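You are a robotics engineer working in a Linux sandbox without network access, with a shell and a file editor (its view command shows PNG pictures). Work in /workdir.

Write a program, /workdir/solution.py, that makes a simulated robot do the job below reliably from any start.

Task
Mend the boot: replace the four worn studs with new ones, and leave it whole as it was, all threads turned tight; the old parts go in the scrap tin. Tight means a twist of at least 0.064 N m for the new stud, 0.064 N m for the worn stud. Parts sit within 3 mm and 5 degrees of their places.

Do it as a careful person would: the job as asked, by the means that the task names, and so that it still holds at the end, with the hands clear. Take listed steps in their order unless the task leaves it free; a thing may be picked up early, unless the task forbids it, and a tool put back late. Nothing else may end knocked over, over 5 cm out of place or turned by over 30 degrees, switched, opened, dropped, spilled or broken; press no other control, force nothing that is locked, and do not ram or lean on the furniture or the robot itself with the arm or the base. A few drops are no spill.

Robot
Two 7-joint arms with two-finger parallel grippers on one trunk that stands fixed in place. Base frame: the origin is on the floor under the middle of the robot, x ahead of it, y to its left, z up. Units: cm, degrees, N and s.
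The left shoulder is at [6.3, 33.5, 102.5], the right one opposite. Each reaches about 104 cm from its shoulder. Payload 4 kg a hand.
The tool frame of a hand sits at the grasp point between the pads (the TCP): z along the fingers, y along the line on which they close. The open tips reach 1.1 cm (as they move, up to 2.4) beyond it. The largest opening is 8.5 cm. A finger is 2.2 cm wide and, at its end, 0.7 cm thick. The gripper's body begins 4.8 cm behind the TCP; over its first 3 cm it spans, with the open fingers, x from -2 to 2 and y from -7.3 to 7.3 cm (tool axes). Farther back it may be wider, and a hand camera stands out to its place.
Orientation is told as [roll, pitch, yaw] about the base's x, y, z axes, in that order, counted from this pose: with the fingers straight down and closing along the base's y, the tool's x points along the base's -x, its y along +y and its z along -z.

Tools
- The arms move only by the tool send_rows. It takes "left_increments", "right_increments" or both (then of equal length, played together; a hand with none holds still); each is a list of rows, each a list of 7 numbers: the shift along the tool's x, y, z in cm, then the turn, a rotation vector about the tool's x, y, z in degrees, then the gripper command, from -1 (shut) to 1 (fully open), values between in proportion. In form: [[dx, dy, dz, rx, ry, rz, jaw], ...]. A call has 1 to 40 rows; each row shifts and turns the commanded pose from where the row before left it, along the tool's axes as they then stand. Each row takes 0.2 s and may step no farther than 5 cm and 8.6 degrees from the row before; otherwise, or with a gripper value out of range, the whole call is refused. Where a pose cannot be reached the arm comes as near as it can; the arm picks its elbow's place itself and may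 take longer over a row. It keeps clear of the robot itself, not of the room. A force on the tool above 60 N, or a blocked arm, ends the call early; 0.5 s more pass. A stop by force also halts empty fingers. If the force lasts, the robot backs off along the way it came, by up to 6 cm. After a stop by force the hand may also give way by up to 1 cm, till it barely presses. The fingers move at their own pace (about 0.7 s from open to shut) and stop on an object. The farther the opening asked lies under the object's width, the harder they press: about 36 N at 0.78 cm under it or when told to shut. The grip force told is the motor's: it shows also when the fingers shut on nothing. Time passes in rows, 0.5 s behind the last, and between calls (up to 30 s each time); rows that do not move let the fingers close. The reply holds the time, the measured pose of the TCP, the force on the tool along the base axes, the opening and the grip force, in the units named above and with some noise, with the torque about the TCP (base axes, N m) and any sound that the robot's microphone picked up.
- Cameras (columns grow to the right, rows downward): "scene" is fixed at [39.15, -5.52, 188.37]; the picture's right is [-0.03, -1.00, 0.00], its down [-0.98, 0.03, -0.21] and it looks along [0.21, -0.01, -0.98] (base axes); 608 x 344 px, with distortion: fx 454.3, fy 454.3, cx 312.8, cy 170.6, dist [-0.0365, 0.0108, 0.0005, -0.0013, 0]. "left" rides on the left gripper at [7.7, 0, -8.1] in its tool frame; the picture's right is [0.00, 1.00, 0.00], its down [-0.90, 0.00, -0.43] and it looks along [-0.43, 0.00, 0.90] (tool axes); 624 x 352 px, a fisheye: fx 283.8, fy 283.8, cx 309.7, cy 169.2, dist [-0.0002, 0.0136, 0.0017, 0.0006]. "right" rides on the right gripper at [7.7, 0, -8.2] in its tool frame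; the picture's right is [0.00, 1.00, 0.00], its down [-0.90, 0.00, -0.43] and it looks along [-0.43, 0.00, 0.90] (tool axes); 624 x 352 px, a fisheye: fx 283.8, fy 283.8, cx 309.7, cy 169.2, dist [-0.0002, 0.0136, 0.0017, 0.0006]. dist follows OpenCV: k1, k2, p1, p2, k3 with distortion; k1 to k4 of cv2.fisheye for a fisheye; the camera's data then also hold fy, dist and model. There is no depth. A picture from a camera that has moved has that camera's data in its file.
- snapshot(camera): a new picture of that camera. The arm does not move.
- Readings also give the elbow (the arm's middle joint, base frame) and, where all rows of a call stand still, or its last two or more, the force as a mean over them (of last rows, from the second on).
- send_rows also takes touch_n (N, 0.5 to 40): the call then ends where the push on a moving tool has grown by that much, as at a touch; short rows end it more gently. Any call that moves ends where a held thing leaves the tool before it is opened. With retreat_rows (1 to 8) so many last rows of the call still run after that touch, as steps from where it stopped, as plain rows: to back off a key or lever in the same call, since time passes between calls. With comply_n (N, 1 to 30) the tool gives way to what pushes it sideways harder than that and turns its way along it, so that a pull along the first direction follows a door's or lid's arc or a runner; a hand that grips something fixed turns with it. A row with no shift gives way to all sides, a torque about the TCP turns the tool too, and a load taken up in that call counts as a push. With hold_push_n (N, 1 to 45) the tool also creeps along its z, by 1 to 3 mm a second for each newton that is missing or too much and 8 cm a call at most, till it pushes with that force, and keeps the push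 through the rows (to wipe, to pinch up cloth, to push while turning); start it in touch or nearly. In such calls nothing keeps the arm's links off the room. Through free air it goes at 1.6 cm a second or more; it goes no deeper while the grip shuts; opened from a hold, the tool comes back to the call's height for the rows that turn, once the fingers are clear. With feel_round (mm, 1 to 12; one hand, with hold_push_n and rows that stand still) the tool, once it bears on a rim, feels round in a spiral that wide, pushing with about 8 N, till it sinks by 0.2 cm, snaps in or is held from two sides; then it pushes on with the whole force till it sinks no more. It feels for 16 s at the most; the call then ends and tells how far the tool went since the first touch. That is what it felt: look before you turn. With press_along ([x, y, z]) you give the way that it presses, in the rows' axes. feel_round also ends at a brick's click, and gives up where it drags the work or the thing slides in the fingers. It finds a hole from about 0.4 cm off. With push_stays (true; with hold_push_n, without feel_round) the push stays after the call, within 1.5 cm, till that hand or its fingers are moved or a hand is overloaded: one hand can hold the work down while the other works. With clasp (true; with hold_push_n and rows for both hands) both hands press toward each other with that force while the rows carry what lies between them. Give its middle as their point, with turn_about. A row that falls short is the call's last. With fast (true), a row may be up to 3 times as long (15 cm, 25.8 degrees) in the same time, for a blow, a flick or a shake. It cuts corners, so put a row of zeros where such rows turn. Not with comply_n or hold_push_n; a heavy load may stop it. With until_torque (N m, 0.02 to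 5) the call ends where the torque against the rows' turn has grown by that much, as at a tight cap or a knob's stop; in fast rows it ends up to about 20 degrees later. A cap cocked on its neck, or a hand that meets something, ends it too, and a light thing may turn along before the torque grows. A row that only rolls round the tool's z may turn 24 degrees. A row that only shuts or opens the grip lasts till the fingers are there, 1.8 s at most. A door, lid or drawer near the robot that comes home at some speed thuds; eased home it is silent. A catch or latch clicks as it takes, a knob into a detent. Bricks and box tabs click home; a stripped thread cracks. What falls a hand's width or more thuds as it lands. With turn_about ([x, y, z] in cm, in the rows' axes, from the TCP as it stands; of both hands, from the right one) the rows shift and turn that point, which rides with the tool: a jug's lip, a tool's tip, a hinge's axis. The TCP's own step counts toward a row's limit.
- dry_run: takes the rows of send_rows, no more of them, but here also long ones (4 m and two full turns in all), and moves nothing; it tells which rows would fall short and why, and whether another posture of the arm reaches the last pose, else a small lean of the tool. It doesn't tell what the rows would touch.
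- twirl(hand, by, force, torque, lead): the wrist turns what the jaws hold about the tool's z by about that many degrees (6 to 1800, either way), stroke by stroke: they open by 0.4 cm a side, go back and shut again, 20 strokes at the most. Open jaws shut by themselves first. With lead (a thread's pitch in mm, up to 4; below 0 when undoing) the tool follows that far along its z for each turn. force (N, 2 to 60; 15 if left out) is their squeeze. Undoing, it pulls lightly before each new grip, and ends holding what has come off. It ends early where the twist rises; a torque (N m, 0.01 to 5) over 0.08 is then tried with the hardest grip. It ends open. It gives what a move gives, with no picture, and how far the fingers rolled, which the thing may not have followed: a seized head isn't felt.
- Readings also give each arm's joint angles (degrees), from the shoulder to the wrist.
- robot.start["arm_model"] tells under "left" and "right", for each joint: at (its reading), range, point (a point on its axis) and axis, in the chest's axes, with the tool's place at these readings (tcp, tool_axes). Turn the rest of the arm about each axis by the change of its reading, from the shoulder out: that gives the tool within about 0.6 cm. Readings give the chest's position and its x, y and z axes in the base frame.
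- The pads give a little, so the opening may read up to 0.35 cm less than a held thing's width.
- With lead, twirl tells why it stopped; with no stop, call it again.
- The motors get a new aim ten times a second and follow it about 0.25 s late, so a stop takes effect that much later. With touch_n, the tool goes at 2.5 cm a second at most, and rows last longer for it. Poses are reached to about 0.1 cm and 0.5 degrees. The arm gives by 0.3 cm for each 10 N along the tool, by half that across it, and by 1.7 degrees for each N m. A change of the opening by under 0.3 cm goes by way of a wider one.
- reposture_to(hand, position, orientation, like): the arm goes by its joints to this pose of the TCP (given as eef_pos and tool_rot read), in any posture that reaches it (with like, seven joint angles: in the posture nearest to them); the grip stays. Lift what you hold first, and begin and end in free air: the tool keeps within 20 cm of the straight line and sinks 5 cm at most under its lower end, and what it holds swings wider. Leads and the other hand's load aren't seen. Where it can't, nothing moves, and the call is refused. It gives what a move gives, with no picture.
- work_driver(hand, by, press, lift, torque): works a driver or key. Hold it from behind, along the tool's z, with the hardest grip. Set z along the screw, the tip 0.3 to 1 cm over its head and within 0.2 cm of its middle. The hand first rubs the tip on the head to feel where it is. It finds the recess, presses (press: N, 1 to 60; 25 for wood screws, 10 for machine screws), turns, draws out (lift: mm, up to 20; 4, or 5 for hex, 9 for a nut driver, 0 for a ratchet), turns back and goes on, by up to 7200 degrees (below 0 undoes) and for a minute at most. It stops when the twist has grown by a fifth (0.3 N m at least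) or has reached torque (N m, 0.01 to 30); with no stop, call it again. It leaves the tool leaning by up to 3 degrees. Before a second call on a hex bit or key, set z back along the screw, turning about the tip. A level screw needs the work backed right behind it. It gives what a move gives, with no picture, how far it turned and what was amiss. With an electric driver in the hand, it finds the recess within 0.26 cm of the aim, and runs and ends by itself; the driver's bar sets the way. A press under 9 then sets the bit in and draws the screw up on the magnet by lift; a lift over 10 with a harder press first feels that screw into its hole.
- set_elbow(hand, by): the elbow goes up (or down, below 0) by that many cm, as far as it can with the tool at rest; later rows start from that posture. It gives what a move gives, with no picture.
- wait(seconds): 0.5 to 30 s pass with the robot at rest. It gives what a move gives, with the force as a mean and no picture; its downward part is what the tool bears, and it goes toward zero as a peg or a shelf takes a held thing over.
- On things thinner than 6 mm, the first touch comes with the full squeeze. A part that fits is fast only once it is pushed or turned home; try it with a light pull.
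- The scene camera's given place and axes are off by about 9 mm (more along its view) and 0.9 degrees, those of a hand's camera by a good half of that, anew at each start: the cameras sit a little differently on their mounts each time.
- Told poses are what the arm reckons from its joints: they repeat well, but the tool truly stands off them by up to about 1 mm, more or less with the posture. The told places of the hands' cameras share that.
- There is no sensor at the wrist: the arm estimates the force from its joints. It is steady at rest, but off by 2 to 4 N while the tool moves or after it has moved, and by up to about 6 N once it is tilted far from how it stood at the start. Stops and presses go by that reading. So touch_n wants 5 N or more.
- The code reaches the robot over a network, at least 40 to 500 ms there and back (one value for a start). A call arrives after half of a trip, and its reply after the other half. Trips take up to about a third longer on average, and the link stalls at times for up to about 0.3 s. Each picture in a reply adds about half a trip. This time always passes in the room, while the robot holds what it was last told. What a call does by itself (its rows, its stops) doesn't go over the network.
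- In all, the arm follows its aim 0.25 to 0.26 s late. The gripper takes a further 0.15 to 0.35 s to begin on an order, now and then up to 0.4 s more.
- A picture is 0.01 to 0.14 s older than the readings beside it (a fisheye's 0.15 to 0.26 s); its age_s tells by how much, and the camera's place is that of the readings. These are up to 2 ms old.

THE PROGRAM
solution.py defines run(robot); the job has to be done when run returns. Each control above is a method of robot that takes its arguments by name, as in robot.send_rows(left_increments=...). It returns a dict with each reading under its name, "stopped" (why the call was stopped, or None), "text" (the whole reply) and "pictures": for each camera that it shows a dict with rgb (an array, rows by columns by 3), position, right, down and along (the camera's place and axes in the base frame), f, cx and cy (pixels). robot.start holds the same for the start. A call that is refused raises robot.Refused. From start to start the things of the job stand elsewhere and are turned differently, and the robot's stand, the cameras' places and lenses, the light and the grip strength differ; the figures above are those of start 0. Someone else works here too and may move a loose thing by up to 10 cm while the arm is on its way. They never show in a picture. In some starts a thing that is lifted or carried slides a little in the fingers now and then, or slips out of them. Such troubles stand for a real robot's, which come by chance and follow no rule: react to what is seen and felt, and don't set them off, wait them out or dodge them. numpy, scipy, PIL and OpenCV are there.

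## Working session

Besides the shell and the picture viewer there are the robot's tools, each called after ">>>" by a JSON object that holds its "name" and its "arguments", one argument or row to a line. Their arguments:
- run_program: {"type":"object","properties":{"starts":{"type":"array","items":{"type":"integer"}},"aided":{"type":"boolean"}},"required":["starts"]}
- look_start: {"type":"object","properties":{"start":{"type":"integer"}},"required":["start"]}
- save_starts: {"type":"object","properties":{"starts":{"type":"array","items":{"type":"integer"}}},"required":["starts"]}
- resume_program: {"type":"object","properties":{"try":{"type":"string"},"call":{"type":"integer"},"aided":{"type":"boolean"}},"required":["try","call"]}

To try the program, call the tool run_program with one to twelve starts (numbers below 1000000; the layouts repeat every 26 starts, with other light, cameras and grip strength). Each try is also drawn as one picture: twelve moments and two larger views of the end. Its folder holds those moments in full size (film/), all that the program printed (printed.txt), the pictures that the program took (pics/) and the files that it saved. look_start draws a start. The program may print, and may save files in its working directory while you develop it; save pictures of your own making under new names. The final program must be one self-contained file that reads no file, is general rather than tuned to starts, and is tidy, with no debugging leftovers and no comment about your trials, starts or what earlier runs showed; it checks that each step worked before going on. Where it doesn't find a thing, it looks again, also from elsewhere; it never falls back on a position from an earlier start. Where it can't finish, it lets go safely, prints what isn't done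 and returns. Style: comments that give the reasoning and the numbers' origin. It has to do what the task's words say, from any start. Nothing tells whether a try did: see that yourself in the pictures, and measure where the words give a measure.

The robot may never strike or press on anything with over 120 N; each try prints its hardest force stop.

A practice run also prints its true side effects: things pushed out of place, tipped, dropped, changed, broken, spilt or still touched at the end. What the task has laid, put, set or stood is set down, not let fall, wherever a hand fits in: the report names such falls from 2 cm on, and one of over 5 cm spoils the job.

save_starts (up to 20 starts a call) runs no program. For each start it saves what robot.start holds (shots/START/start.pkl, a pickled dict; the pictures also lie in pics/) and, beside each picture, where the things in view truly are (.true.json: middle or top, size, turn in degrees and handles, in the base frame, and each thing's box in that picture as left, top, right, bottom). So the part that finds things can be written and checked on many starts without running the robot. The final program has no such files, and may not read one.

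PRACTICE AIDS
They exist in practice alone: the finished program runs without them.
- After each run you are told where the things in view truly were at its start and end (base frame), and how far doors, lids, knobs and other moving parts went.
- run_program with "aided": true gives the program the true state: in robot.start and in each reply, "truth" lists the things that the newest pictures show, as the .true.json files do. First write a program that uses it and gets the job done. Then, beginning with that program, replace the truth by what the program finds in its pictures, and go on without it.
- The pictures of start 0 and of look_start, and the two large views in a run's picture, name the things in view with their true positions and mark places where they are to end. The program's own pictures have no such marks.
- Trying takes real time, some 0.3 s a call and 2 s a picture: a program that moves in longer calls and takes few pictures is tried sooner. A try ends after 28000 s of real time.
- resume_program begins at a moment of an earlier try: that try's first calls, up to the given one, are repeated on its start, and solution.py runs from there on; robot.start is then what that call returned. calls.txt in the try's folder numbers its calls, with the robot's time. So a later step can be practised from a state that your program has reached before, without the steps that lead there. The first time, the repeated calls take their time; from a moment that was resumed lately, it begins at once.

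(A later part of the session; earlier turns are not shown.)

```bash
cd /workdir && sed -n 1,420p solution.py
```

```text
"""Replace the four worn studs of a rugby boot that lies sole up on its jack.

The hand cameras find the boot, and are calibrated on its worn studs. Each worn stud is turned
out with the fingers and laid in the scrap tin. Each new stud is looked for afresh, stood up if
it lies, set in its socket, turned home and tested for its twist. A step that fails is taken up
again from what is then seen.
"""
import contextlib
import dataclasses
import functools
import heapq
import itertools

import cv2
import numpy as np
from scipy import ndimage
from scipy.optimize import least_squares, minimize
from scipy.spatial.transform import Rotation

UP = np.array([0.0, 0.0, 1.0])
FINGERS_DOWN = np.diag([-1.0, 1.0, -1.0])   # the tool's axes at roll = pitch = yaw = 0

# The hand, from the robot's description (cm).
OPENING = 8.5
TIP = 2.4           # nearly shut fingers end this far beyond the TCP
PAD = 1.1           # half a finger's width
FINGER = 0.75       # its thickness at the end
CAMERA = np.array([7.7, 0.0, -10.5])    # its place from between the fingertips, in tool axes
# Openings for a stud, which is 1.8 cm across: free by 0.45 cm a side, and held with some 20 N.
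LOOSE, FIRM = 2.7, 1.15
WIDE = 3.5          # free of it lengthwise too


class Trouble(Exception):
    """A step did not work."""


# ---------------------------------------------------------------- geometry

def unit(v):
    return v / (np.linalg.norm(v) + 1e-12)


def flat(v):
    return np.array([v[0], v[1], 0.0])


def turn(axis, degrees):
    return Rotation.from_rotvec(unit(np.asarray(axis, float)) * np.radians(degrees)).as_matrix()


def heading(degrees):
    return np.array([np.cos(np.radians(degrees)), np.sin(np.radians(degrees)), 0.0])


def bearing(v):
    return np.degrees(np.arctan2(v[1], v[0]))


def wrap(degrees):
    return (degrees + 180) % 360 - 180


def angle_between(a, b):
    return np.degrees(np.arctan2(np.linalg.norm(np.cross(a, b)), a @ b))


def swing(a, b):
    """The least turn that takes direction a to direction b."""
    return turn(np.cross(a, b), angle_between(a, b))


def tool_axes(yaw, lean=0.0, sideways=0.0):
    """Fingers down, the camera on the side opposite to heading(yaw); the wrist leans toward that heading."""
    return Rotation.from_euler("xyz", [sideways, lean, yaw], degrees=True).as_matrix() @ FINGERS_DOWN


def yaw_of(axes):
    return bearing(-(swing(axes[:, 2], -UP) @ axes[:, 0]))


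class View:
    """A picture with its lens and its place in the base frame."""

    def __init__(self, picture, gains=1.0):
        self.rgb = np.minimum(picture["rgb"] * gains, 255).astype(np.float32)
        self.focal = np.array([picture["f"], picture.get("fy", picture["f"])])
        self.middle = np.array([picture["cx"], picture["cy"]])
        self.dist = np.array(picture.get("dist", np.zeros(5)), float)
        self.fisheye = picture.get("model") == "fisheye"
        told = np.column_stack([picture["right"], picture["down"], picture["along"]])
        self.told_axes = Rotation.from_matrix(told).as_matrix()
        self.told_place = np.array(picture["position"], float)
        self.correct(np.zeros(6))
        self.hidden = np.zeros(self.rgb.shape[:2], np.uint8)

    def correct(self, mount):
        """Apply the error of the camera's mount: a shift (cm) and a turn (rad) in the camera's own axes."""
        self.place = self.told_place + self.told_axes @ mount[:3]
        self.axes = self.told_axes @ Rotation.from_rotvec(mount[3:]).as_matrix()
        return self

    def pixels(self, points):
        q = (np.asarray(points, float) - self.place) @ self.axes
        k = self.dist
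        if self.fisheye:
            r = np.hypot(q[..., 0], q[..., 1]) + 1e-9
            a = np.arctan2(r, q[..., 2])
            a2 = a * a
            xy = q[..., :2] * (a * (1 + a2 * (k[0] + a2 * (k[1] + a2 * (k[2] + a2 * k[3])))) / r)[..., None]
        else:
            depth = np.maximum(q[..., 2], 1e-3)
            x, y = q[..., 0] / depth, q[..., 1] / depth
            r2 = np.minimum(x * x + y * y, 1.5)
            g = 1 + r2 * (k[0] + r2 * (k[1] + r2 * k[4]))
            xy = np.stack([x * g + 2 * k[2] * x * y + k[3] * (r2 + 2 * x * x),
                           y * g + k[2] * (r2 + 2 * y * y) + 2 * k[3] * x * y], -1)
        return xy * self.focal + self.middle

    def rays(self, pixels):
        pixels = np.asarray(pixels, float)
        xy = ((pixels - self.middle) / self.focal).reshape(-1, 1, 2)
        if self.fisheye:
            xy = cv2.fisheye.undistortPoints(xy, np.eye(3), self.dist[:4])
        else:
            xy = cv2.undistortPoints(xy, np.eye(3), self.dist)
        rays = np.column_stack([xy[:, 0], np.ones(len(xy))]) @ self.axes.T
        rays /= np.linalg.norm(rays, axis=1, keepdims=True)
        return rays.reshape(pixels.shape[:-1] + (3,))

    def on_level(self, pixels, z):
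        rays = self.rays(pixels)
        return self.place + rays * ((z - self.place[2]) / np.minimum(rays[..., 2:], -1e-3))

    def scale(self, point):
        """Pixels for each cm at that point."""
        return self.focal[0] / np.linalg.norm(point - self.place)

    def inside(self, pixels, margin=0):
        rows, columns = self.rgb.shape[:2]
        u, v = pixels[..., 0], pixels[..., 1]
        within = (u >= margin) & (u < columns - margin) & (v >= margin) & (v < rows - margin)
        # The fisheye's image circle ends a little over 1.1 focal lengths from the middle.
        return within & (np.linalg.norm(pixels - self.middle, axis=-1) < 1.08 * self.focal[0] - margin)

    def shows(self, pixels, margin=0):
        """Whether these pixels show the room, not the rim of the picture or the camera's own hand."""
        within = self.inside(pixels, margin + 1)
        u, v = np.moveaxis(np.where(within[..., None], np.round(pixels), 0).astype(int), -1, 0)
        return within & (self.hidden[v, u] == 0)

    def taken_by(self, tip, tool, width):
        """Note the hand's pose and blank out its fingers."""
        self.tip, self.tool = tip, tool
        # The fingers draw back as they open, along an arc.
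        end = tip - tool[:, 2] * 1.3 * (max(width - 1.5, 0) / 7) ** 2
        self.hidden[:] = 0
        for side in (-1, 1):
            # Half width in x, reach outward and distance from the end, of the pad and of the links behind it.
            for parts in (((1.2, 0.85, -0.1), (1.2, 1.3, 3.8)), ((1.6, 3.2, 3.3), (2.1, 5.0, 8.0))):
                corners = [end + tool @ [sx * x, side * (width / 2 + y), -back]
                           for x, out, back in parts for sx in (-1, 1) for y in (-0.08, out)]
                cv2.fillConvexPoly(self.hidden, cv2.convexHull(np.round(self.pixels(corners)).astype(np.int32)), 1)
        body = [tip + tool @ [x, y, -back] for x in (-2.1, 2.1) for y in (-4, 4) for back in (7.0, 9.0)]
        cv2.fillConvexPoly(self.hidden, cv2.convexHull(np.round(self.pixels(body)).astype(np.int32)), 1)
        return self

    def white_balance(self):
        """Gains that take out the camera's colour cast. In plain light the fingers are a faintly warm grey."""
        fingers = self.rgb[cv2.erode(self.hidden, np.ones((11, 11))) > 0] + 1
        gains = np.array([1.02, 1.0, 0.97]) / np.median(fingers / fingers[:, 1:2], axis=0)
        return gains / gains.min()


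# ---------------------------------------------------------------- one arm

class Arm:
    """Moves one hand. Places are those of the middle between the fingertips."""

    def __init__(self, robot, hand):
        self.robot, self.hand = robot, hand
        self.side = 1 if hand == "right" else -1
        self.reading = robot.start
        self.mount = np.zeros(6)
        self.seats = None       # where this arm's own camera and joints put the four seats
        model = robot.start["arm_model"][hand]
        joints = np.array(model["point"])
        chest = np.array(robot.start["chest position"]), np.array(robot.start["chest axes"])
        self.shoulder = chest[0] + np.append(joints[0, :2], joints[1, 2]) @ chest[1]
        self.upper_arm = np.linalg.norm(joints[3] - joints[1])
        self.forearm = np.linalg.norm(joints[5] - joints[3])
        self.hand_length = np.linalg.norm(model["tcp"] - joints[5]) + TIP
        # 1.3 cm short of full stretch the elbow is still bent by some 20 degrees and the arm tracks well.
        self.reach = self.upper_arm + self.forearm - 1.3
        self.gains = View(robot.start["pictures"][hand]).taken_by(self.tip, self.axes, self.width).white_balance()
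        self.opening = OPENING
        self.take_aim()

    def read(self, name):
        return self.reading[f"{self.hand}_{name}"]

    @property
    def axes(self):
        return Rotation.from_euler("xyz", self.read("tool_rot"), degrees=True).as_matrix() @ FINGERS_DOWN

    @property
    def tip(self):
        return np.array(self.read("eef_pos")) + TIP * self.axes[:, 2]

    @property
    def width(self):
        return self.read("gripper_width")

    def take_aim(self):
        """Rows add to the commanded pose, which is not told: at rest it is taken to be the measured one."""
        self.aim = self.tip, self.axes

    def call(self, control, **arguments):
        self.reading = getattr(self.robot, control)(**arguments)
        return self.reading["stopped"]

    # -- what the arm can reach

    def joints_for(self, tip, axes):
        """Joint angles for that pose with the elbow straight up, and how far the wrist is from the shoulder."""
        to_wrist = tip - self.hand_length * axes[:, 2] - self.shoulder
        far = np.linalg.norm(to_wrist)
        a, b, c = self.upper_arm, self.forearm, min(far, self.upper_arm + self.forearm - 0.01)
        lift = np.degrees(np.arccos(np.clip((a * a + c * c - b * b) / (2 * a * c), -1, 1)))
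        bend = np.degrees(np.arccos(np.clip((c * c - a * a - b * b) / (2 * a * b), -1, 1)))
        slope = angle_between(UP, to_wrist) - lift
        hinge = heading(bearing(to_wrist) + 90)
        forearm = turn(hinge, slope + bend) @ UP
        wrist_hinge = unit(np.cross(forearm, axes[:, 2]))
        twist = np.degrees(np.arctan2(np.cross(hinge, wrist_hinge) @ forearm, hinge @ wrist_hinge))
        roll = np.degrees(np.arctan2(np.cross(-wrist_hinge, axes[:, 1]) @ axes[:, 2], -wrist_hinge @ axes[:, 1]))
        return np.array([self.side * bearing(to_wrist), slope, 0.0, bend, -self.side * twist,
                         angle_between(forearm, axes[:, 2]), -self.side * roll]), far

    def reaches(self, tip, axes):
        q, far = self.joints_for(tip, axes)
        return far <= self.reach + 0.01 and q[3] < 138 and abs(q[4]) < 100 and 20 < q[5] < 113 and abs(q[6]) < 155

    def leaned_to_reach(self, tip, axes):
        """These axes, with the wrist leaned toward the shoulder as far as the arm needs to get there."""
        hinge = np.cross(tip - self.shoulder, UP)
        for _ in range(60):
            short = np.linalg.norm(tip - self.hand_length * axes[:, 2] - self.shoulder) - self.reach
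            if short < 0.005:
                break
            axes = turn(hinge, min(2.0, np.degrees(short / self.hand_length))) @ axes
        return axes

    def facing(self, tip, roll=0.0):
        """The yaw that leaves the last joint at this reading; at 0 the camera is on the far side."""
        return bearing(tip - self.shoulder) + 180 + self.side * roll

    def unwound(self, tip, axes, near=0.0):
        """The yaw of a pose, counted so that going from one to another never crosses the last joint's stop."""
        roll = near + wrap(self.side * (yaw_of(axes) - self.facing(tip)) - near)
        return self.facing(tip, roll)

    # -- moving

    def send(self, poses, opening=None, rest=0, **options):
        """One row for each pose, and `rest` rows that stand still. Returns why the arm stopped early, or None."""
        if opening is not None:
            self.opening = opening
        jaw = float(np.clip(2 * self.opening / OPENING - 1, -1, 1))
        poses = list(poses)
        poses += [poses[-1] if poses else self.aim] * rest
        for first in range(0, len(poses), 40):
            rows = []
            for tip, axes in poses[first:first + 40]:
                old_tip, old_axes = self.aim
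                shift = old_axes.T @ (tip - TIP * axes[:, 2] - old_tip + TIP * old_axes[:, 2])
                spin = Rotation.from_matrix(old_axes.T @ axes).as_rotvec(degrees=True)
                rows.append([round(float(v), 5) for v in (*shift, *spin, jaw)])
                self.aim = tip, axes
            stopped = self.call("send_rows", **{f"{self.hand}_increments": rows}, **options)
            if stopped:
                self.take_aim()
                return stopped
        return None

    def line(self, tip, axes, step=4.0, start=None):
        """Poses along a straight line, the yaw and the lean changing evenly, each of them within reach."""
        tip0, axes0 = start or self.aim
        yaw0 = self.unwound(tip0, axes0, 0.0 if start else self.read("joint angles")[6])
        yaw1 = self.unwound(tip, axes)
        # A row may turn 8.6 degrees and shift the TCP 5 cm.
        count = max(1, np.linalg.norm(tip - tip0) / step,
                    np.hypot(yaw1 - yaw0, angle_between(axes0[:, 2], axes[:, 2])) / 8.0)
        while True:
            poses = []
            for t in np.linspace(0, 1, int(np.ceil(count)) + 1)[1:]:
                along = unit((1 - t) * axes0[:, 2] + t * axes[:, 2])
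                at = (1 - t) * tip0 + t * tip
                poses.append((at, self.leaned_to_reach(at, swing(-UP, along) @ tool_axes(yaw0 + t * (yaw1 - yaw0)))))
            chain = [axes0] + [a for _, a in poses]
            if all(Rotation.from_matrix(a.T @ b).magnitude() < np.radians(8.5) for a, b in zip(chain, chain[1:])):
                return poses
            if count > 400:
                raise Trouble(f"the {self.hand} arm finds no smooth way")
            count = count * 1.15 + 0.5

    def through(self, poses, step=4.0, start=None):
        """Straight lines from one of these poses to the next."""
        rows = []
        for tip, axes in poses:
            rows += self.line(tip, axes, step, rows[-1] if rows else start)
        return rows

    def follow(self, poses, opening=None, rest=0, gently=False):
        """Go through these poses; gently is for the last centimetres, where something may be in the way."""
        # The force reading wanders by up to 6 N. At 1.5 cm/s a stop comes some 12 N late.
        guard = {"touch_n": 12} if gently else {}
        stopped = self.send(self.through(poses, 0.3 if gently else 4.0), opening, rest, **guard)
        if stopped or np.linalg.norm(self.tip - poses[-1][0]) > 0.8:
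            self.take_aim()
            raise Trouble(f"the {self.hand} hand did not get there ({stopped or 'out of reach'})")
        if rest:
            self.trim()

    def go(self, tip, axes, opening=None, rest=0, gently=False):
        self.follow([(tip, axes)], opening, rest, gently)

    def trim(self):
        """At rest and touching nothing: the commanded pose creeps, so draw the aim toward the measured pose.

        Only halfway, since the joints stick and a single pose is itself off by up to 0.1 cm.
        """
        tip, axes = self.aim
        error = Rotation.from_matrix(self.axes @ axes.T).as_rotvec()
        self.aim = (tip + self.tip) / 2, Rotation.from_rotvec(error / 2).as_matrix() @ axes

    def settle(self, tip, axes, opening=None, gently=False):
        """Go there, and take out what the pose that is then measured is off by."""
        self.go(tip, axes, opening, 2, gently)
        for _ in range(3):
            if np.linalg.norm(self.tip - tip) < 0.06 and Rotation.from_matrix(self.axes.T @ axes).magnitude() < 0.01:
                break
            if np.linalg.norm(self.read("contact_force")) > 12:
                raise Trouble(f"the {self.hand} hand meets something")
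            self.send([(tip, axes)], rest=2)
            self.trim()

    def grip(self, opening):
        return self.send([], opening, rest=1)

    def reposture(self, tip, axes):
        """Go there by the joints and end with the elbow up."""
        angles = Rotation.from_matrix(axes @ FINGERS_DOWN).as_euler("xyz", degrees=True)
        stopped = self.call("reposture_to", hand=self.hand, position=(tip - TIP * axes[:, 2]).tolist(),
                            orientation=angles.tolist(), like=self.joints_for(tip, axes)[0].tolist())
        self.take_aim()
        return stopped

    def twisted(self):
        """The elbow wanders sideways while the wrist rolls, and over the shoulder the upper arm may flip backward."""
        _, slope, twist, *_ = self.read("joint angles")
        return slope < -25 or abs(twist) > 60

    def look(self):
        view = View(self.robot.snapshot(camera=self.hand)["pictures"][self.hand], self.gains)
        return view.correct(self.mount).taken_by(self.tip, self.axes, self.width)


# ---------------------------------------------------------------- seeing the boot

RING = np.array([heading(a) for a in range(0, 360, 10)])
# Outlines as (radius, height over the seat): a worn stud, and the brass rim of an empty socket.
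WORN = [(0.85, 0.0), (0.85, 0.8), (0.7, 1.07)]
SOCKET = [(0.47, 0.0)]


def warmth(rgb):
    """About -0.3 on the blue sole, 0 on grey and steel, +0.25 on brown, brass and wood, whatever the light."""
    return (rgb[..., 0] - rgb[..., 2]) / (rgb.sum(-1) + 20)


def is_blue(rgb):
    return (warmth(rgb) < -0.14) & (rgb[..., 2] > 1.18 * rgb[..., 1])


def is_bluish(rgb):
    """Also the sole where it glares."""
    return warmth(rgb) < -0.06


def is_green(rgb):
    return rgb[..., 1] - np.maximum(rgb[..., 0], rgb[..., 2]) > 0.09 * (rgb.sum(-1) + 20)


def is_wood(rgb):
    return (warmth(rgb) > 0.13) & (rgb[..., 0] > rgb[..., 1]) & (rgb[..., 1] > 0.62 * rgb[..., 0])


def is_brown(rgb):
    return (warmth(rgb) > 0.1) & (rgb[..., 0] > 1.15 * rgb[..., 1])


def soles_in(view, level):
    """The middles of the blue patches that are large enough to be the sole or a good part of it."""
    count, labels, stats, middles = cv2.connectedComponentsWithStats(is_blue(view.rgb).astype(np.uint8))
    found = []
    for i in np.flatnonzero(stats[1:, 4] > 300) + 1:
        rows, columns = np.nonzero(labels == i)
        points = view.on_level(np.column_stack([columns, rows])[::5], level)
        area = cv2.contourArea(cv2.convexHull(points[:, :2].astype(np.float32)))
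        # The whole sole covers some 250 square cm.
        if 70 < area < 450:
            found.append((abs(area - 250), points.mean(0)))
    return found


def outline_middle(view, seat, profile):
    """The middle (u, v) and the mean radius of the patch that a turned shape covers in the picture."""
    uv = view.pixels(np.vstack([RING * r + z * UP for r, z in profile]) + seat)
    x, y = uv[cv2.convexHull(uv.astype(np.float32), returnPoints=False)[:, 0]].T
```

```bash
cd /workdir && sed -n 420,900p solution.py
```

```text
    x, y = uv[cv2.convexHull(uv.astype(np.float32), returnPoints=False)[:, 0]].T
    x1, y1 = np.roll(x, -1), np.roll(y, -1)
    cross = x * y1 - x1 * y
    return np.array([(x + x1) @ cross / (3 * cross.sum()), (y + y1) @ cross / (3 * cross.sum()),
                     np.sqrt(abs(cross.sum()) / 2 / np.pi)])


def brown_spots(view):
    """Middle and mean radius of each brown or brass patch that has blue all round it."""
    warm = warmth(view.rgb)
    count, labels, stats, _ = cv2.connectedComponentsWithStats((warm > 0).astype(np.uint8))
    spots = []
    for i in np.flatnonzero((stats[:, 4] > 30) & (stats[:, 4] < 3000)):
        patch = ndimage.binary_fill_holes(labels == i).astype(np.uint8)
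        near, core = cv2.dilate(patch, np.ones((7, 7))), cv2.erode(patch, np.ones((3, 3)))
        round_it, brown = warm[cv2.dilate(patch, np.ones((11, 11))) > near], np.percentile(warm[patch > 0], 65)
        if np.mean(round_it < -0.08) < 0.97 or brown < 0.08:
            continue
        share = (warm - np.median(round_it)) / (brown - np.median(round_it))
        m = cv2.moments(np.maximum(np.clip((share - 0.4) / 0.2, 0, 1) * near, core).astype(np.float32))
        spot = np.array([m["m10"] / m["m00"], m["m01"] / m["m00"], np.sqrt(m["m00"] / np.pi)])
        if view.inside(spot[:2], spot[2] + 4):
            spots.append(spot)
    return spots


def seats_in(view, level, profile):
    """The seats, at this height, of all things with that outline which the picture shows on the sole."""
    seats = []
    for spot in brown_spots(view):
        seat = view.on_level(spot[:2], level)
        for _ in range(3):
            due = outline_middle(view, seat, profile)
            seat = seat + view.on_level(spot[:2], level) - view.on_level(due[:2], level)
        if 0.72 < spot[2] / due[2] < 1.3:
            seats.append(seat)
    return seats


def calibrate(views, seats):
    """Fit the camera's mount and the worn studs' seats to pictures from several poses.

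    Returns the mount, the seats and the mean miss in pixels.
    """
    sightings = []
    for view in views:
        spots = brown_spots(view)
        for i, seat in enumerate(seats):
            due = outline_middle(view, seat, WORN)
            sightings += [(view, i, spot) for spot in spots if 0.7 < spot[2] / due[2] < 1.3
                          and np.linalg.norm(spot[:2] - due[:2]) < 2.4 * view.scale(seat)]

    def moved(x):
        return seats + np.column_stack([x[7:].reshape(-1, 2), np.full(len(seats), x[6])])

    def misses(x):
        at = moved(x)
        seen = [outline_middle(view.correct(x[:6]), at[i], WORN)[:2] - spot[:2] for view, i, spot in sightings]
        # The mount is off by about 0.5 cm and 0.01 rad, against 0.25 px of noise in a spot's middle.
        return np.concatenate(seen + [x[:3] * 0.5, x[3:6] * 25, x[6:] * 0.02])

    fit = least_squares(misses, np.zeros(7 + 2 * len(seats)), loss="soft_l1", f_scale=0.5,
                        x_scale=[1] * 3 + [0.05] * 3 + [1] * (1 + 2 * len(seats)))
    enough = min(sum(i == k for _, i, _ in sightings) for k in range(len(seats))) >= 3
    return fit.x[:6], moved(fit.x), np.abs(fit.fun[:2 * len(sightings)]).mean() if enough else np.inf


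def sample(view, points):
    """The colours that the picture shows at a grid of points, and where it shows them at all."""
    pixels = view.pixels(points).astype(np.float32)
    rgb = cv2.remap(view.rgb, pixels[..., 0], pixels[..., 1], cv2.INTER_LINEAR, borderMode=cv2.BORDER_REPLICATE)
    return rgb, view.shows(pixels)


def boot_follows(before, after, seat):
    """The share of the hand's lift between two pictures by which the sole beside the stud came along."""
    toward, sideways = unit(flat(before.tool[:, 0])), unit(flat(before.tool[:, 1]))
    x, y = np.meshgrid(np.arange(0.85, 2.4, 0.04), np.arange(-1.6, 1.6, 0.04))
    points = seat - 0.15 * UP + x[..., None] * toward + y[..., None] * sideways
    was, shown = sample(before, points)
    shown &= is_blue(was)

    def detail(rgb):
        return (cv2.GaussianBlur(rgb, (0, 0), 1) - cv2.GaussianBlur(rgb, (0, 0), 7))[shown]

    shares, lift = np.linspace(-0.3, 1.3, 17), after.tip - before.tip
    changes = [np.abs(detail(sample(after, points + k * lift)[0]) - detail(was)).sum() for k in shares]
    return shares[np.argmin(changes)]


# ---------------------------------------------------------------- seeing a new stud

# A new stud as (radius, height over the foot of its stem): stem, fluted collar, cone, blunt end.
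NEW = [(0.0, 0.0), (0.25, 0.0), (0.25, 0.6), (0.88, 0.6), (0.88, 1.47), (0.82, 1.47), (0.51, 2.6), (0.0, 2.6)]
COLLAR = 1.05       # the middle of the collar, where the pads take it: a stud's place is that of this point
# The tilts at which it can rest: on its stem, on stem and collar, on its side, on its blunt end.
UPRIGHT, SLANTED, LYING, HEADSTAND = 0.0, 36.0, 105.0, 180.0
DOUBT = 0.5         # a stud's true pose leaves 0.05 to 0.4 of its pictures unexplained, edges and stains mostly more


@functools.cache
def rest_height(tilt):
    """How high the collar's middle is over a surface that the stud touches at this tilt."""
    return max((COLLAR - z) * np.cos(np.radians(tilt)) + r * abs(np.sin(np.radians(tilt))) for r, z in NEW)


def pointing(toward, tilt):
    return turn(heading(toward + 90), tilt) @ UP


class Patch:
    """The pixels round a stud, and how well a stud in a given pose accounts for them.

    Bright steel shows whatever it mirrors, so only its shape is taken as known: each face gets
    a brightness that changes freely round the axis, fitted together with the background.
    """

    def __init__(self, view, place, reach):
        self.view = view
        # About 10 samples to a centimetre are enough, however near the camera is.
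        self.pitch = max(1.0, view.scale(place) / 14)
        half = int(reach * view.scale(place) / self.pitch) + 1
        self.size, centre = 2 * half + 1, view.pixels(place)

        def grid(steps):
            return (centre + self.pitch * np.stack(np.meshgrid(steps, steps), -1)).astype(np.float32)

        self.rays = view.rays(grid((np.arange(2 * self.size) - 0.5) / 2 - half)).reshape(-1, 3).astype(np.float32)
        pixels = grid(np.arange(-half, half + 1))
        self.used = view.shows(pixels) & (np.linalg.norm(pixels - centre, axis=-1) <= half * self.pitch)
        # The weakest colour channel: steel is bright in it, the blue sole and the wood are not.
        tone = (16 * np.sqrt(view.rgb.min(-1))).clip(0, 255).astype(np.uint8)
        # A median over 4 cm takes the stud out and leaves long edges in.
        behind = cv2.medianBlur(tone, 2 * int(2 * view.scale(place)) + 1)
        self.seen, self.behind = (cv2.remap(picture.astype(np.float32) / 16, pixels, None, cv2.INTER_LINEAR)[self.used]
                                  for picture in (tone, behind))
        x, y = ((pixels[self.used] - centre) / (half * self.pitch)).T
        self.ground = np.column_stack([x * 0 + 1, x, y, x * x, x * y, y * y])
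        self.plain = self.left_over(self.seen - self.behind, self.ground)

    @staticmethod
    def left_over(seen, basis):
        normal = basis.T @ basis + np.diag([1e-6] * 6 + [0.3] * (basis.shape[1] - 6))
        return seen - basis @ np.linalg.solve(normal, basis.T @ seen)

    def faces(self, middle, axis):
        """Cast the rays: which of them meet the stud, on which face, and where in the stud's own axes."""
        toward = self.view.place - middle
        across = unit(np.cross(axis, toward) + 1e-6)
        frame = np.column_stack([np.cross(across, axis), across, axis])
        o, d = toward @ frame + COLLAR * UP, self.rays @ frame
        near = np.flatnonzero((d @ (o - 1.3 * UP)) ** 2 > (o - 1.3 * UP) @ (o - 1.3 * UP) - 1.45 ** 2)
        d = d[near]
        nearest, face = np.full(len(d), 1e3), np.full(len(d), -1)
        dd, od = d[:, 0] ** 2 + d[:, 1] ** 2, o[0] * d[:, 0]
        for i, ((r0, z0), (r1, z1)) in enumerate(zip(NEW, NEW[1:])):
            if z1 == z0:
                t = (z0 - o[2]) / (d[:, 2] + 1e-9)
                hit = o[0] ** 2 + 2 * od * t + dd * t * t < max(r0, r1) ** 2
            else:
                slope = (r1 - r0) / (z1 - z0)
                r = r0 + slope * (o[2] - z0)
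                a, b, c = dd - (slope * d[:, 2]) ** 2, od - r * slope * d[:, 2], o[0] ** 2 - r * r
                t = (-b - np.sqrt(np.abs(b * b - a * c))) / (a + 1e-12)
                hit = (b * b > a * c) & (np.abs(o[2] + t * d[:, 2] - (z0 + z1) / 2) < (z1 - z0) / 2)
            hit &= t < nearest
            nearest[hit], face[hit] = t[hit], i
        hit = face >= 0
        return near[hit], face[hit], o + d[hit] * nearest[hit, None]

    def layers(self, middle, axis):
        """A picture for each part of the stud that may have a brightness of its own; the first is all of it."""
        rays, face, at = self.faces(middle, axis)
        round_axis = np.degrees(np.arctan2(at[:, 1], at[:, 0]))

        def bands(marks):
            return [np.interp(round_axis, marks, one, period=360) for one in np.eye(len(marks))]

        cone, collar, end = (face == 4) | (face == 5), face == 3, face == 6
        shades = [face >= 0, cone * (at[:, 2] - 2), end, end * at[:, 0], end * at[:, 1], face == 2, face < 2]
        shades += [cone * s for s in bands([-150, -100, -65, -40, -20, 0, 20, 40, 65, 100, 150])]
        shades += [collar * s for s in bands([-80, -50, -25, 0, 25, 50, 80])]
        fine = np.zeros((len(self.rays), len(shades)), np.float32)
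        fine[rays] = np.stack(shades, -1)
        fine = fine.reshape(2 * self.size, 2 * self.size, -1)
        coarse = cv2.resize(fine, None, fx=0.5, fy=0.5, interpolation=cv2.INTER_AREA)
        return cv2.GaussianBlur(coarse, (5, 5), 0.7 / self.pitch)

    def misfit(self, middle, axis):
        """What is left of the pixels after the best shading of a stud in this pose."""
        layers = self.layers(middle, axis)[self.used]
        behind = self.behind - layers[:, 0] * (self.behind - np.median(self.behind))
        return self.left_over(self.seen - behind, np.hstack([self.ground, layers]))

    def accounted(self, middle, axis, shifts):
        """How much a stud in this pose accounts for after each of these shifts: all at once, by correlation."""
        layers = self.layers(middle, axis)
        flat_layers = layers.reshape(-1, layers.shape[-1]).astype(float)
        lower = np.linalg.cholesky(flat_layers.T @ flat_layers + 0.3 * np.eye(layers.shape[-1]))
        odd = np.zeros(self.used.shape, np.float32)
        odd[self.used] = self.plain
        sums = np.stack([cv2.filter2D(odd, -1, layer, borderType=cv2.BORDER_CONSTANT) for layer in cv2.split(layers)])
        energy = np.sum(np.linalg.solve(lower, sums.reshape(len(sums), -1)) ** 2, axis=0).reshape(odd.shape)
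        moved = (self.view.pixels(middle + shifts) - self.view.pixels(middle)) / self.pitch + self.size // 2
        return ndimage.map_coordinates(energy, moved.T[::-1], order=1)


def descend(misses, x, steps, rounds=8):
    """Gauss-Newton with slopes taken over whole steps, since a drawn outline moves pixel by pixel."""
    x, steps = np.array(x, float), np.diag(steps)
    now = misses(x)
    for _ in range(rounds):
        slopes = np.column_stack([(misses(x + s) - misses(x - s)) / 2 for s in steps])
        move = np.clip(np.linalg.lstsq(slopes, -now, rcond=None)[0], -4, 4) @ steps
        tried = [(misses(x + k * move), k) for k in (0.5, 1, 2)]
        best, k = min(tried, key=lambda t: t[0] @ t[0])
        if best @ best > 0.998 * (now @ now):
            break
        x, now = x + k * move, best
    return x, now @ now


class Stud:
    """A loose stud: the middle of its collar, the heading and tilt of its cone, and the level that it rests on."""

    def __init__(self, place, level, toward=0.0, tilt=UPRIGHT, doubt=0.0, worn=False):
        self.middle = flat(place) + (level + rest_height(tilt)) * UP
        self.level, self.toward, self.tilt, self.doubt, self.worn = level, toward, tilt, doubt, worn

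    def agrees_with(self, other):
        return (self.tilt == other.tilt and np.linalg.norm(self.middle - other.middle) < 0.6
                and (self.tilt in (UPRIGHT, HEADSTAND) or abs(wrap(self.toward - other.toward)) < 12))


def examine(views, place, level):
    """The pose of the new stud that these views show within 1.6 cm of this place.

    Its doubt is the share of the pictures that the pose leaves unexplained.
    """
    place = flat(place) + (level + 1.2) * UP
    views = [view for view in views if view.shows(view.pixels(place), 8)]
    if not views:
        raise Trouble("the stud is out of sight")

    def pose(x):
        return np.array([x[0], x[1], level + rest_height(x[3])]), pointing(x[2], x[3])

    # First every resting pose is tried at every place.
    patches = [Patch(view, place, 3.2) for view in views]
    shifts = np.array([[x, y, 0] for x in range(-16, 17) for y in range(-16, 17) if np.hypot(x, y) <= 16]) / 10
    guesses = []
    for tilt, headings in ((UPRIGHT, 1), (SLANTED, 12), (LYING, 18), (HEADSTAND, 1)):
        for toward in np.arange(headings) * 360 / headings:
            shares = sum(patch.accounted(*pose([*place[:2], toward, tilt]), shifts) for patch in patches)
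            guesses.append((shares.max(), np.array([*(place + shifts[shares.argmax()])[:2], toward, tilt])))
    guesses = [x for _, x in sorted(guesses, key=lambda guess: -guess[0])]

    # Then the best few, and the best of each tilt, are fitted closely.
    middle, axis = pose(guesses[0])
    patches = [Patch(view, middle + 0.25 * axis, 2.2) for view in views]

    def misses(x):
        return np.concatenate([patch.misfit(*pose(x)) for patch in patches])

    fits = []
    for rank, x in enumerate(guesses):
        if rank < 3 or x[3] != HEADSTAND and all(x[3] != fit[3] for _, fit in fits):
            free = 2 if x[3] in (UPRIGHT, HEADSTAND) else 3
            fitted, left = descend(lambda y: misses([*y, *x[free:]]), x[:free], [0.06, 0.06, 5][:free])
            fits.append((left / sum(patch.plain @ patch.plain for patch in patches), np.array([*fitted, *x[free:]])))
    doubt, best = min(fits, key=lambda fit: fit[0])
    return Stud(best, level, best[2], best[3], doubt)


# ---------------------------------------------------------------- the bench and what the hand must keep clear of

# Measured on the kit (cm). The boot's own axes start between the four seats, at their height:
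# u points to the toe, v to the side where the leaflet stands.
SEAT_LEVEL = 90.7                   # a first guess only; the pictures correct it
JACK = 15.7                         # the seats' height over the bench
SEATS = np.array([[-2.8, -2.7, 0], [-2.8, 2.9, 0], [2.8, -2.6, 0], [2.8, 2.4, 0]])      # middle pair, toe pair
# The boot as a row of posts: u, radius, and how far it hangs down under the seats.
BOOT = [(6.3, 4.2, 4.6), (3, 4.9, 5.5), (0, 5.1, 6.5), (-3, 5.1, 8), (-5.5, 4.9, 10), (-8, 4.6, 15.7),
        (-10, 4.4, 15.7), (-12, 4.2, 15.7), (-14.3, 4.2, 15.7), (-16.6, 4.1, 15.7)]
TIN, TIN_RIM, TIN_FLOOR = 12.0, 2.8, 0.4
BLOCK, BLOCK_TOP = 10.4, 1.8
JACK_FOOT = 1.2                     # the thickness of the plate on which the jack stands
BOSS = 0.55                         # the seats stand this far proud of the sole
SOLE = [-18, -12, 2, 8], [0.75, BOSS, BOSS, 1.1]    # which falls away to heel and toe: u, and depth under the seats
BLOB = 1.4                          # the height at which a loose stud shows most
FAINT = 0.9                         # studs stand out by 1.5 to 3, stains and glare by less than this
TRAVEL = 5.0                        # fingertips this far over the seats carry a stud clear of those on the heel


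class Solid:
    """A box with rounded corners that may lean along its own y; without length and width it is a round post."""

    def __init__(self, middle, low, high, radius=0.0, half=(0.0, 0.0), yaw=0.0, slope=0.0):
        self.middle, self.low, self.high = np.array(middle, float), low, high
        self.radius, self.half, self.yaw, self.axes = radius, np.array(half), yaw, turn(UP, yaw)
        self.drift = slope * self.axes[:, 1]

    def beside(self, points):
        upright = points - self.middle - self.drift * (points[..., 2:] - self.low)
        q = np.abs(upright @ self.axes[:, :2]) - self.half
        return np.linalg.norm(np.maximum(q, 0), axis=-1) + np.minimum(q.max(-1), 0) - self.radius

    def gap(self, points):
        beside, over = self.beside(points), np.maximum(self.low - points[..., 2], points[..., 2] - self.high)
        return np.hypot(np.maximum(beside, 0), np.maximum(over, 0)) + np.minimum(np.maximum(beside, over), 0)

    def shadow(self, eye, level):
        """Points whose hull is what the solid hides of that level from an eye above it."""
        rim = flat(self.middle) + (np.sign(RING) * [*self.half, 0] + RING * self.radius) @ self.axes.T
        heights = self.low, min(self.high, eye[2] - 2)
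        rays = np.vstack([rim + z * UP + (z - self.low) * self.drift for z in heights]) - eye
        return eye + rays * (level - eye[2]) / rays[:, 2:]


@dataclasses.dataclass
class Blob:
    """Something small on the bench or the sole, and which kinds of stud it may be."""

    place: np.ndarray
    strength: float = 2 * FAINT
    new: bool = True
    worn: bool = True


def length_of(cells):
    return max(cv2.minAreaRect(cells)[1])


def boot_axes(seats):
    """Put four seats in the order of SEATS. Returns them, the boot's axes and the worst miss (cm)."""
    fits = []
    for order in itertools.permutations(seats):
        seen = np.array(order) - np.mean(seats, axis=0)
        axes = turn(UP, np.degrees(np.arctan2(np.cross(SEATS, seen)[:, 2].sum(), (SEATS * seen).sum())))
        fits.append((np.array(order), axes, np.linalg.norm(SEATS @ axes.T - seen, axis=1).max()))
    return min(fits, key=lambda fit: fit[2])


class Bench:
    """What stands where. The boot's place at the start is the origin of it all."""

    CELL = 0.15

    def __init__(self, seats):
        self.seats, self.axes, _ = boot_axes(seats)
        self.origin, self.yaw = self.seats.mean(0), bearing(self.axes[:, 0])
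        self.level = self.origin[2] - JACK
        top = self.origin[2]
        # The model is good to some 0.3 cm and the boot has that much play on its jack: both are added.
        self.boot = [Solid(self.at(u, 0), top - hangs - 0.3, top + 0.3, radius + 0.5) for u, radius, hangs in BOOT]
        self.heel_studs = Solid(self.at(-15.9, 0), top, top + 2.3, 1.2, (0, 2), self.yaw)
        self.state = ["worn"] * 4       # of each seat: worn, empty, loose or tight
        self.jack = Solid(self.at(-6.9, 0), self.level, self.level + JACK_FOOT, 1.5, (12.1, 5.6), self.yaw)
        self.tin = self.block = self.leaflet = None
        self.things = []
        self.brown_before = None    # the cells that were brown before any stud was off the boot
        # The bench top from its left and front edges on, as far as the leaflet may stand.
        u, v = np.meshgrid(np.arange(-42, 60, self.CELL), np.arange(-17.4, 33, self.CELL))
        self.ground = self.at(0, 0) + u[..., None] * self.axes[:, 0] + v[..., None] * self.axes[:, 1]

    def at(self, u, v, height=0.0):
        return self.origin + self.axes @ [u, v, height - JACK]

    def uv(self, point):
        return ((point - self.origin) @ self.axes)[:2]

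    def fitted(self):
        """The bosses on the sole, with the studs that are in them."""
        heights = {"empty": 0.0, "worn": 1.6, "loose": 2.3, "tight": 2.3}
        return [self.heel_studs] + [Solid(seat, seat[2] - BOSS, seat[2] + heights[state], 1.2)
                                    for seat, state in zip(self.seats, self.state)]

    def on_boot(self, point):
        return point[2] > self.level + JACK / 2

    def levels_at(self, place):
        """The levels on which a blob there may rest; near a boss or the edge of the jack's plate there are two."""
        if self.on_boot(place):
            bosses = [seat[2] for seat in self.seats if np.linalg.norm(flat(place - seat)) < 1.5]
            return [self.origin[2] - np.interp(self.uv(place)[0], *SOLE)] + bosses
        level, beside = place[2] - BLOB, self.jack.beside(place)
        if level > self.level + 0.5 or beside > 0.8:
            return [level]
        return [level + JACK_FOOT] + [level] * bool(beside > -1.5)

    def map_of(self, view, height, behind=(), within=()):
        """The view laid on the ground plan at that height over the bench, and which cells it shows.

        Cells behind the first solids are left out and, if second ones are given, all that are not within those.
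        """
        def covered_by(solids):
            cover = np.zeros(self.ground.shape[:2], np.uint8)
            for solid in solids:
                shadow = solid.shadow(view.place, self.level + height)
                cells = (shadow - self.ground[0, 0]) @ self.axes[:, :2] / self.CELL
                cv2.fillConvexPoly(cover, cv2.convexHull(np.round(cells).astype(np.int32)), 1)
            return cover > 0

        rgb, shown = sample(view, self.ground + height * UP)
        shown &= ~covered_by(behind) & (covered_by(within) if within else True)
        return rgb, cv2.erode(shown.astype(np.uint8), np.ones((5, 5))) > 0

    def patches(self, mask, least):
        """The places (x, y) of the cells of each patch of at least so many square cm, the largest first."""
        _, labels, stats, _ = cv2.connectedComponentsWithStats(mask.astype(np.uint8))
        large = [i for i in np.argsort(-stats[:, 4]) if i and stats[i, 4] * self.CELL ** 2 > least]
        return [self.ground[labels == i][:, :2].astype(np.float32) for i in large]

    def square_in(self, views, colour, side, height):
        """The square thing of this colour and size that the views show, or None."""
        maps = [(view, colour(rgb), shown) for view in views for rgb, shown in [self.map_of(view, height, self.boot)]]
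        outlines = [cv2.minAreaRect(cells) for _, coloured, shown in maps
                    for cells in self.patches(coloured & shown, 0.4 * side ** 2)]
        outlines = [(np.abs(np.array(sides) - side).max(), *middle, yaw) for middle, sides, yaw in outlines]
        if not outlines or min(outlines)[0] > 0.35 * side:
            return None

        def square(x, margin=0.0):
            return Solid([x[0], x[1], self.level], self.level, self.level + height, margin, [side / 2] * 2, x[2])

        # Its top must show the colour and rays that miss it must not; its walls may be in shade and count for neither.
        guess, top = np.array(min(outlines)[1:]), self.ground + height * UP
        near = square(guess).beside(top) < 3
        near[::2] = False
        plain, rays = np.vstack([top[near & shown & ~coloured] for _, coloured, shown in maps]), []
        for view, coloured, shown in maps:
            cells = top[near & shown & coloured]
            rays.append([cells + (cells - view.place) * down / (view.place[2] - self.level - height)
                         for down in (0, height / 2, height)])
        rays = np.concatenate(rays, axis=1)

        def misfit(x):
            wrong_by = np.append(-square(x).beside(plain), square(x).beside(rays).min(0))
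            return np.clip(0.5 + wrong_by / 0.4, 0, 1).sum()

        simplex = guess + np.vstack([np.zeros(3), np.diag([0.7, 0.7, 3])])
        options = {"initial_simplex": simplex, "xatol": 0.05, "fatol": 2}
        return square(minimize(misfit, guess, method="Nelder-Mead", options=options).x, margin=0.2)

    def leaflet_in(self, views):
        """The leaflet, from the long front edge of the white patch behind the boot, or None."""
        maps = [self.map_of(view, 0.5, self.boot) for view in views]
        # Paper is some four times as bright as the bench; glare comes near that, but not in most views at once.
        white = sum(shown & (rgb.min(-1) > 2.1 * np.median(rgb[shown])) for rgb, shown in maps if shown.any())
        behind = (self.ground - self.origin) @ self.axes[:, 1] > 8
        paper = ((white > 0.6 * sum(shown for _, shown in maps)) & behind).astype(np.uint8)
        for cells in self.patches(cv2.morphologyEx(paper, cv2.MORPH_CLOSE, np.ones((7, 7))), 15):
            hull = np.pad(cv2.convexHull(cells)[:, 0], ((0, 0), (0, 1)))
            start, edge = max(zip(hull, np.roll(hull, -1, axis=0) - hull), key=lambda e: e[1] @ self.axes[:, 0])
            if edge @ self.axes[:, 0] > 8:
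                along, back = unit(edge), np.cross(UP, unit(edge))
                ends = ((hull - start) @ along)[(hull - start) @ back < 1.0]
                # It is 42 cm wide and 27 high and leans back by 0.4 cm for each cm.
                # What is not seen of its edge may be at either end.
                middle = start + along * (ends.min() + ends.max()) / 2 + 7 * back
                half = max(21, 42 - np.ptp(ends) / 2), 7
                return Solid(middle, self.level, self.level + 27.5, 0.5, half, bearing(edge), slope=0.4)
        return None

    def small_things(self, views, behind):
        """Blobs of a stud's size that stand out from plain bench all round; those with no warm colour may be steel."""
        points = self.ground + BLOB * UP
        radius = np.hypot(*np.mgrid[-20:21, -20:21]) * self.CELL
        disc, ring = (radius < 0.9).astype(np.float32), ((radius > 1.9) & (radius < 2.9)).astype(np.float32)
        sums = np.zeros((5,) + points.shape[:2])
        for view in views:
            rgb, shown = self.map_of(view, BLOB, behind)
            tone = (16 * np.sqrt(rgb)).astype(np.uint8)
            odd = np.abs(tone.astype(np.float32) - cv2.medianBlur(tone, 31)).mean(-1) / 16
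            # A near view has more pixels to a stud, and less of it hidden.
            weight = (30 / np.linalg.norm(points - view.place, axis=-1)) ** 4
            ones = np.ones_like(odd)
            layers = (odd, disc), (ones, disc), (odd, ring), (ones, ring), (odd * warmth(rgb), disc)
            sums += [weight * cv2.filter2D(layer * shown, -1, shape / shape.sum()) for layer, shape in layers]
        strength = sums[0] / (sums[1] + 0.05) - 1.5 * sums[2] / (sums[3] + 0.01)
        peaks = (strength == ndimage.maximum_filter(strength, 15)) & (strength > 0.3)
```

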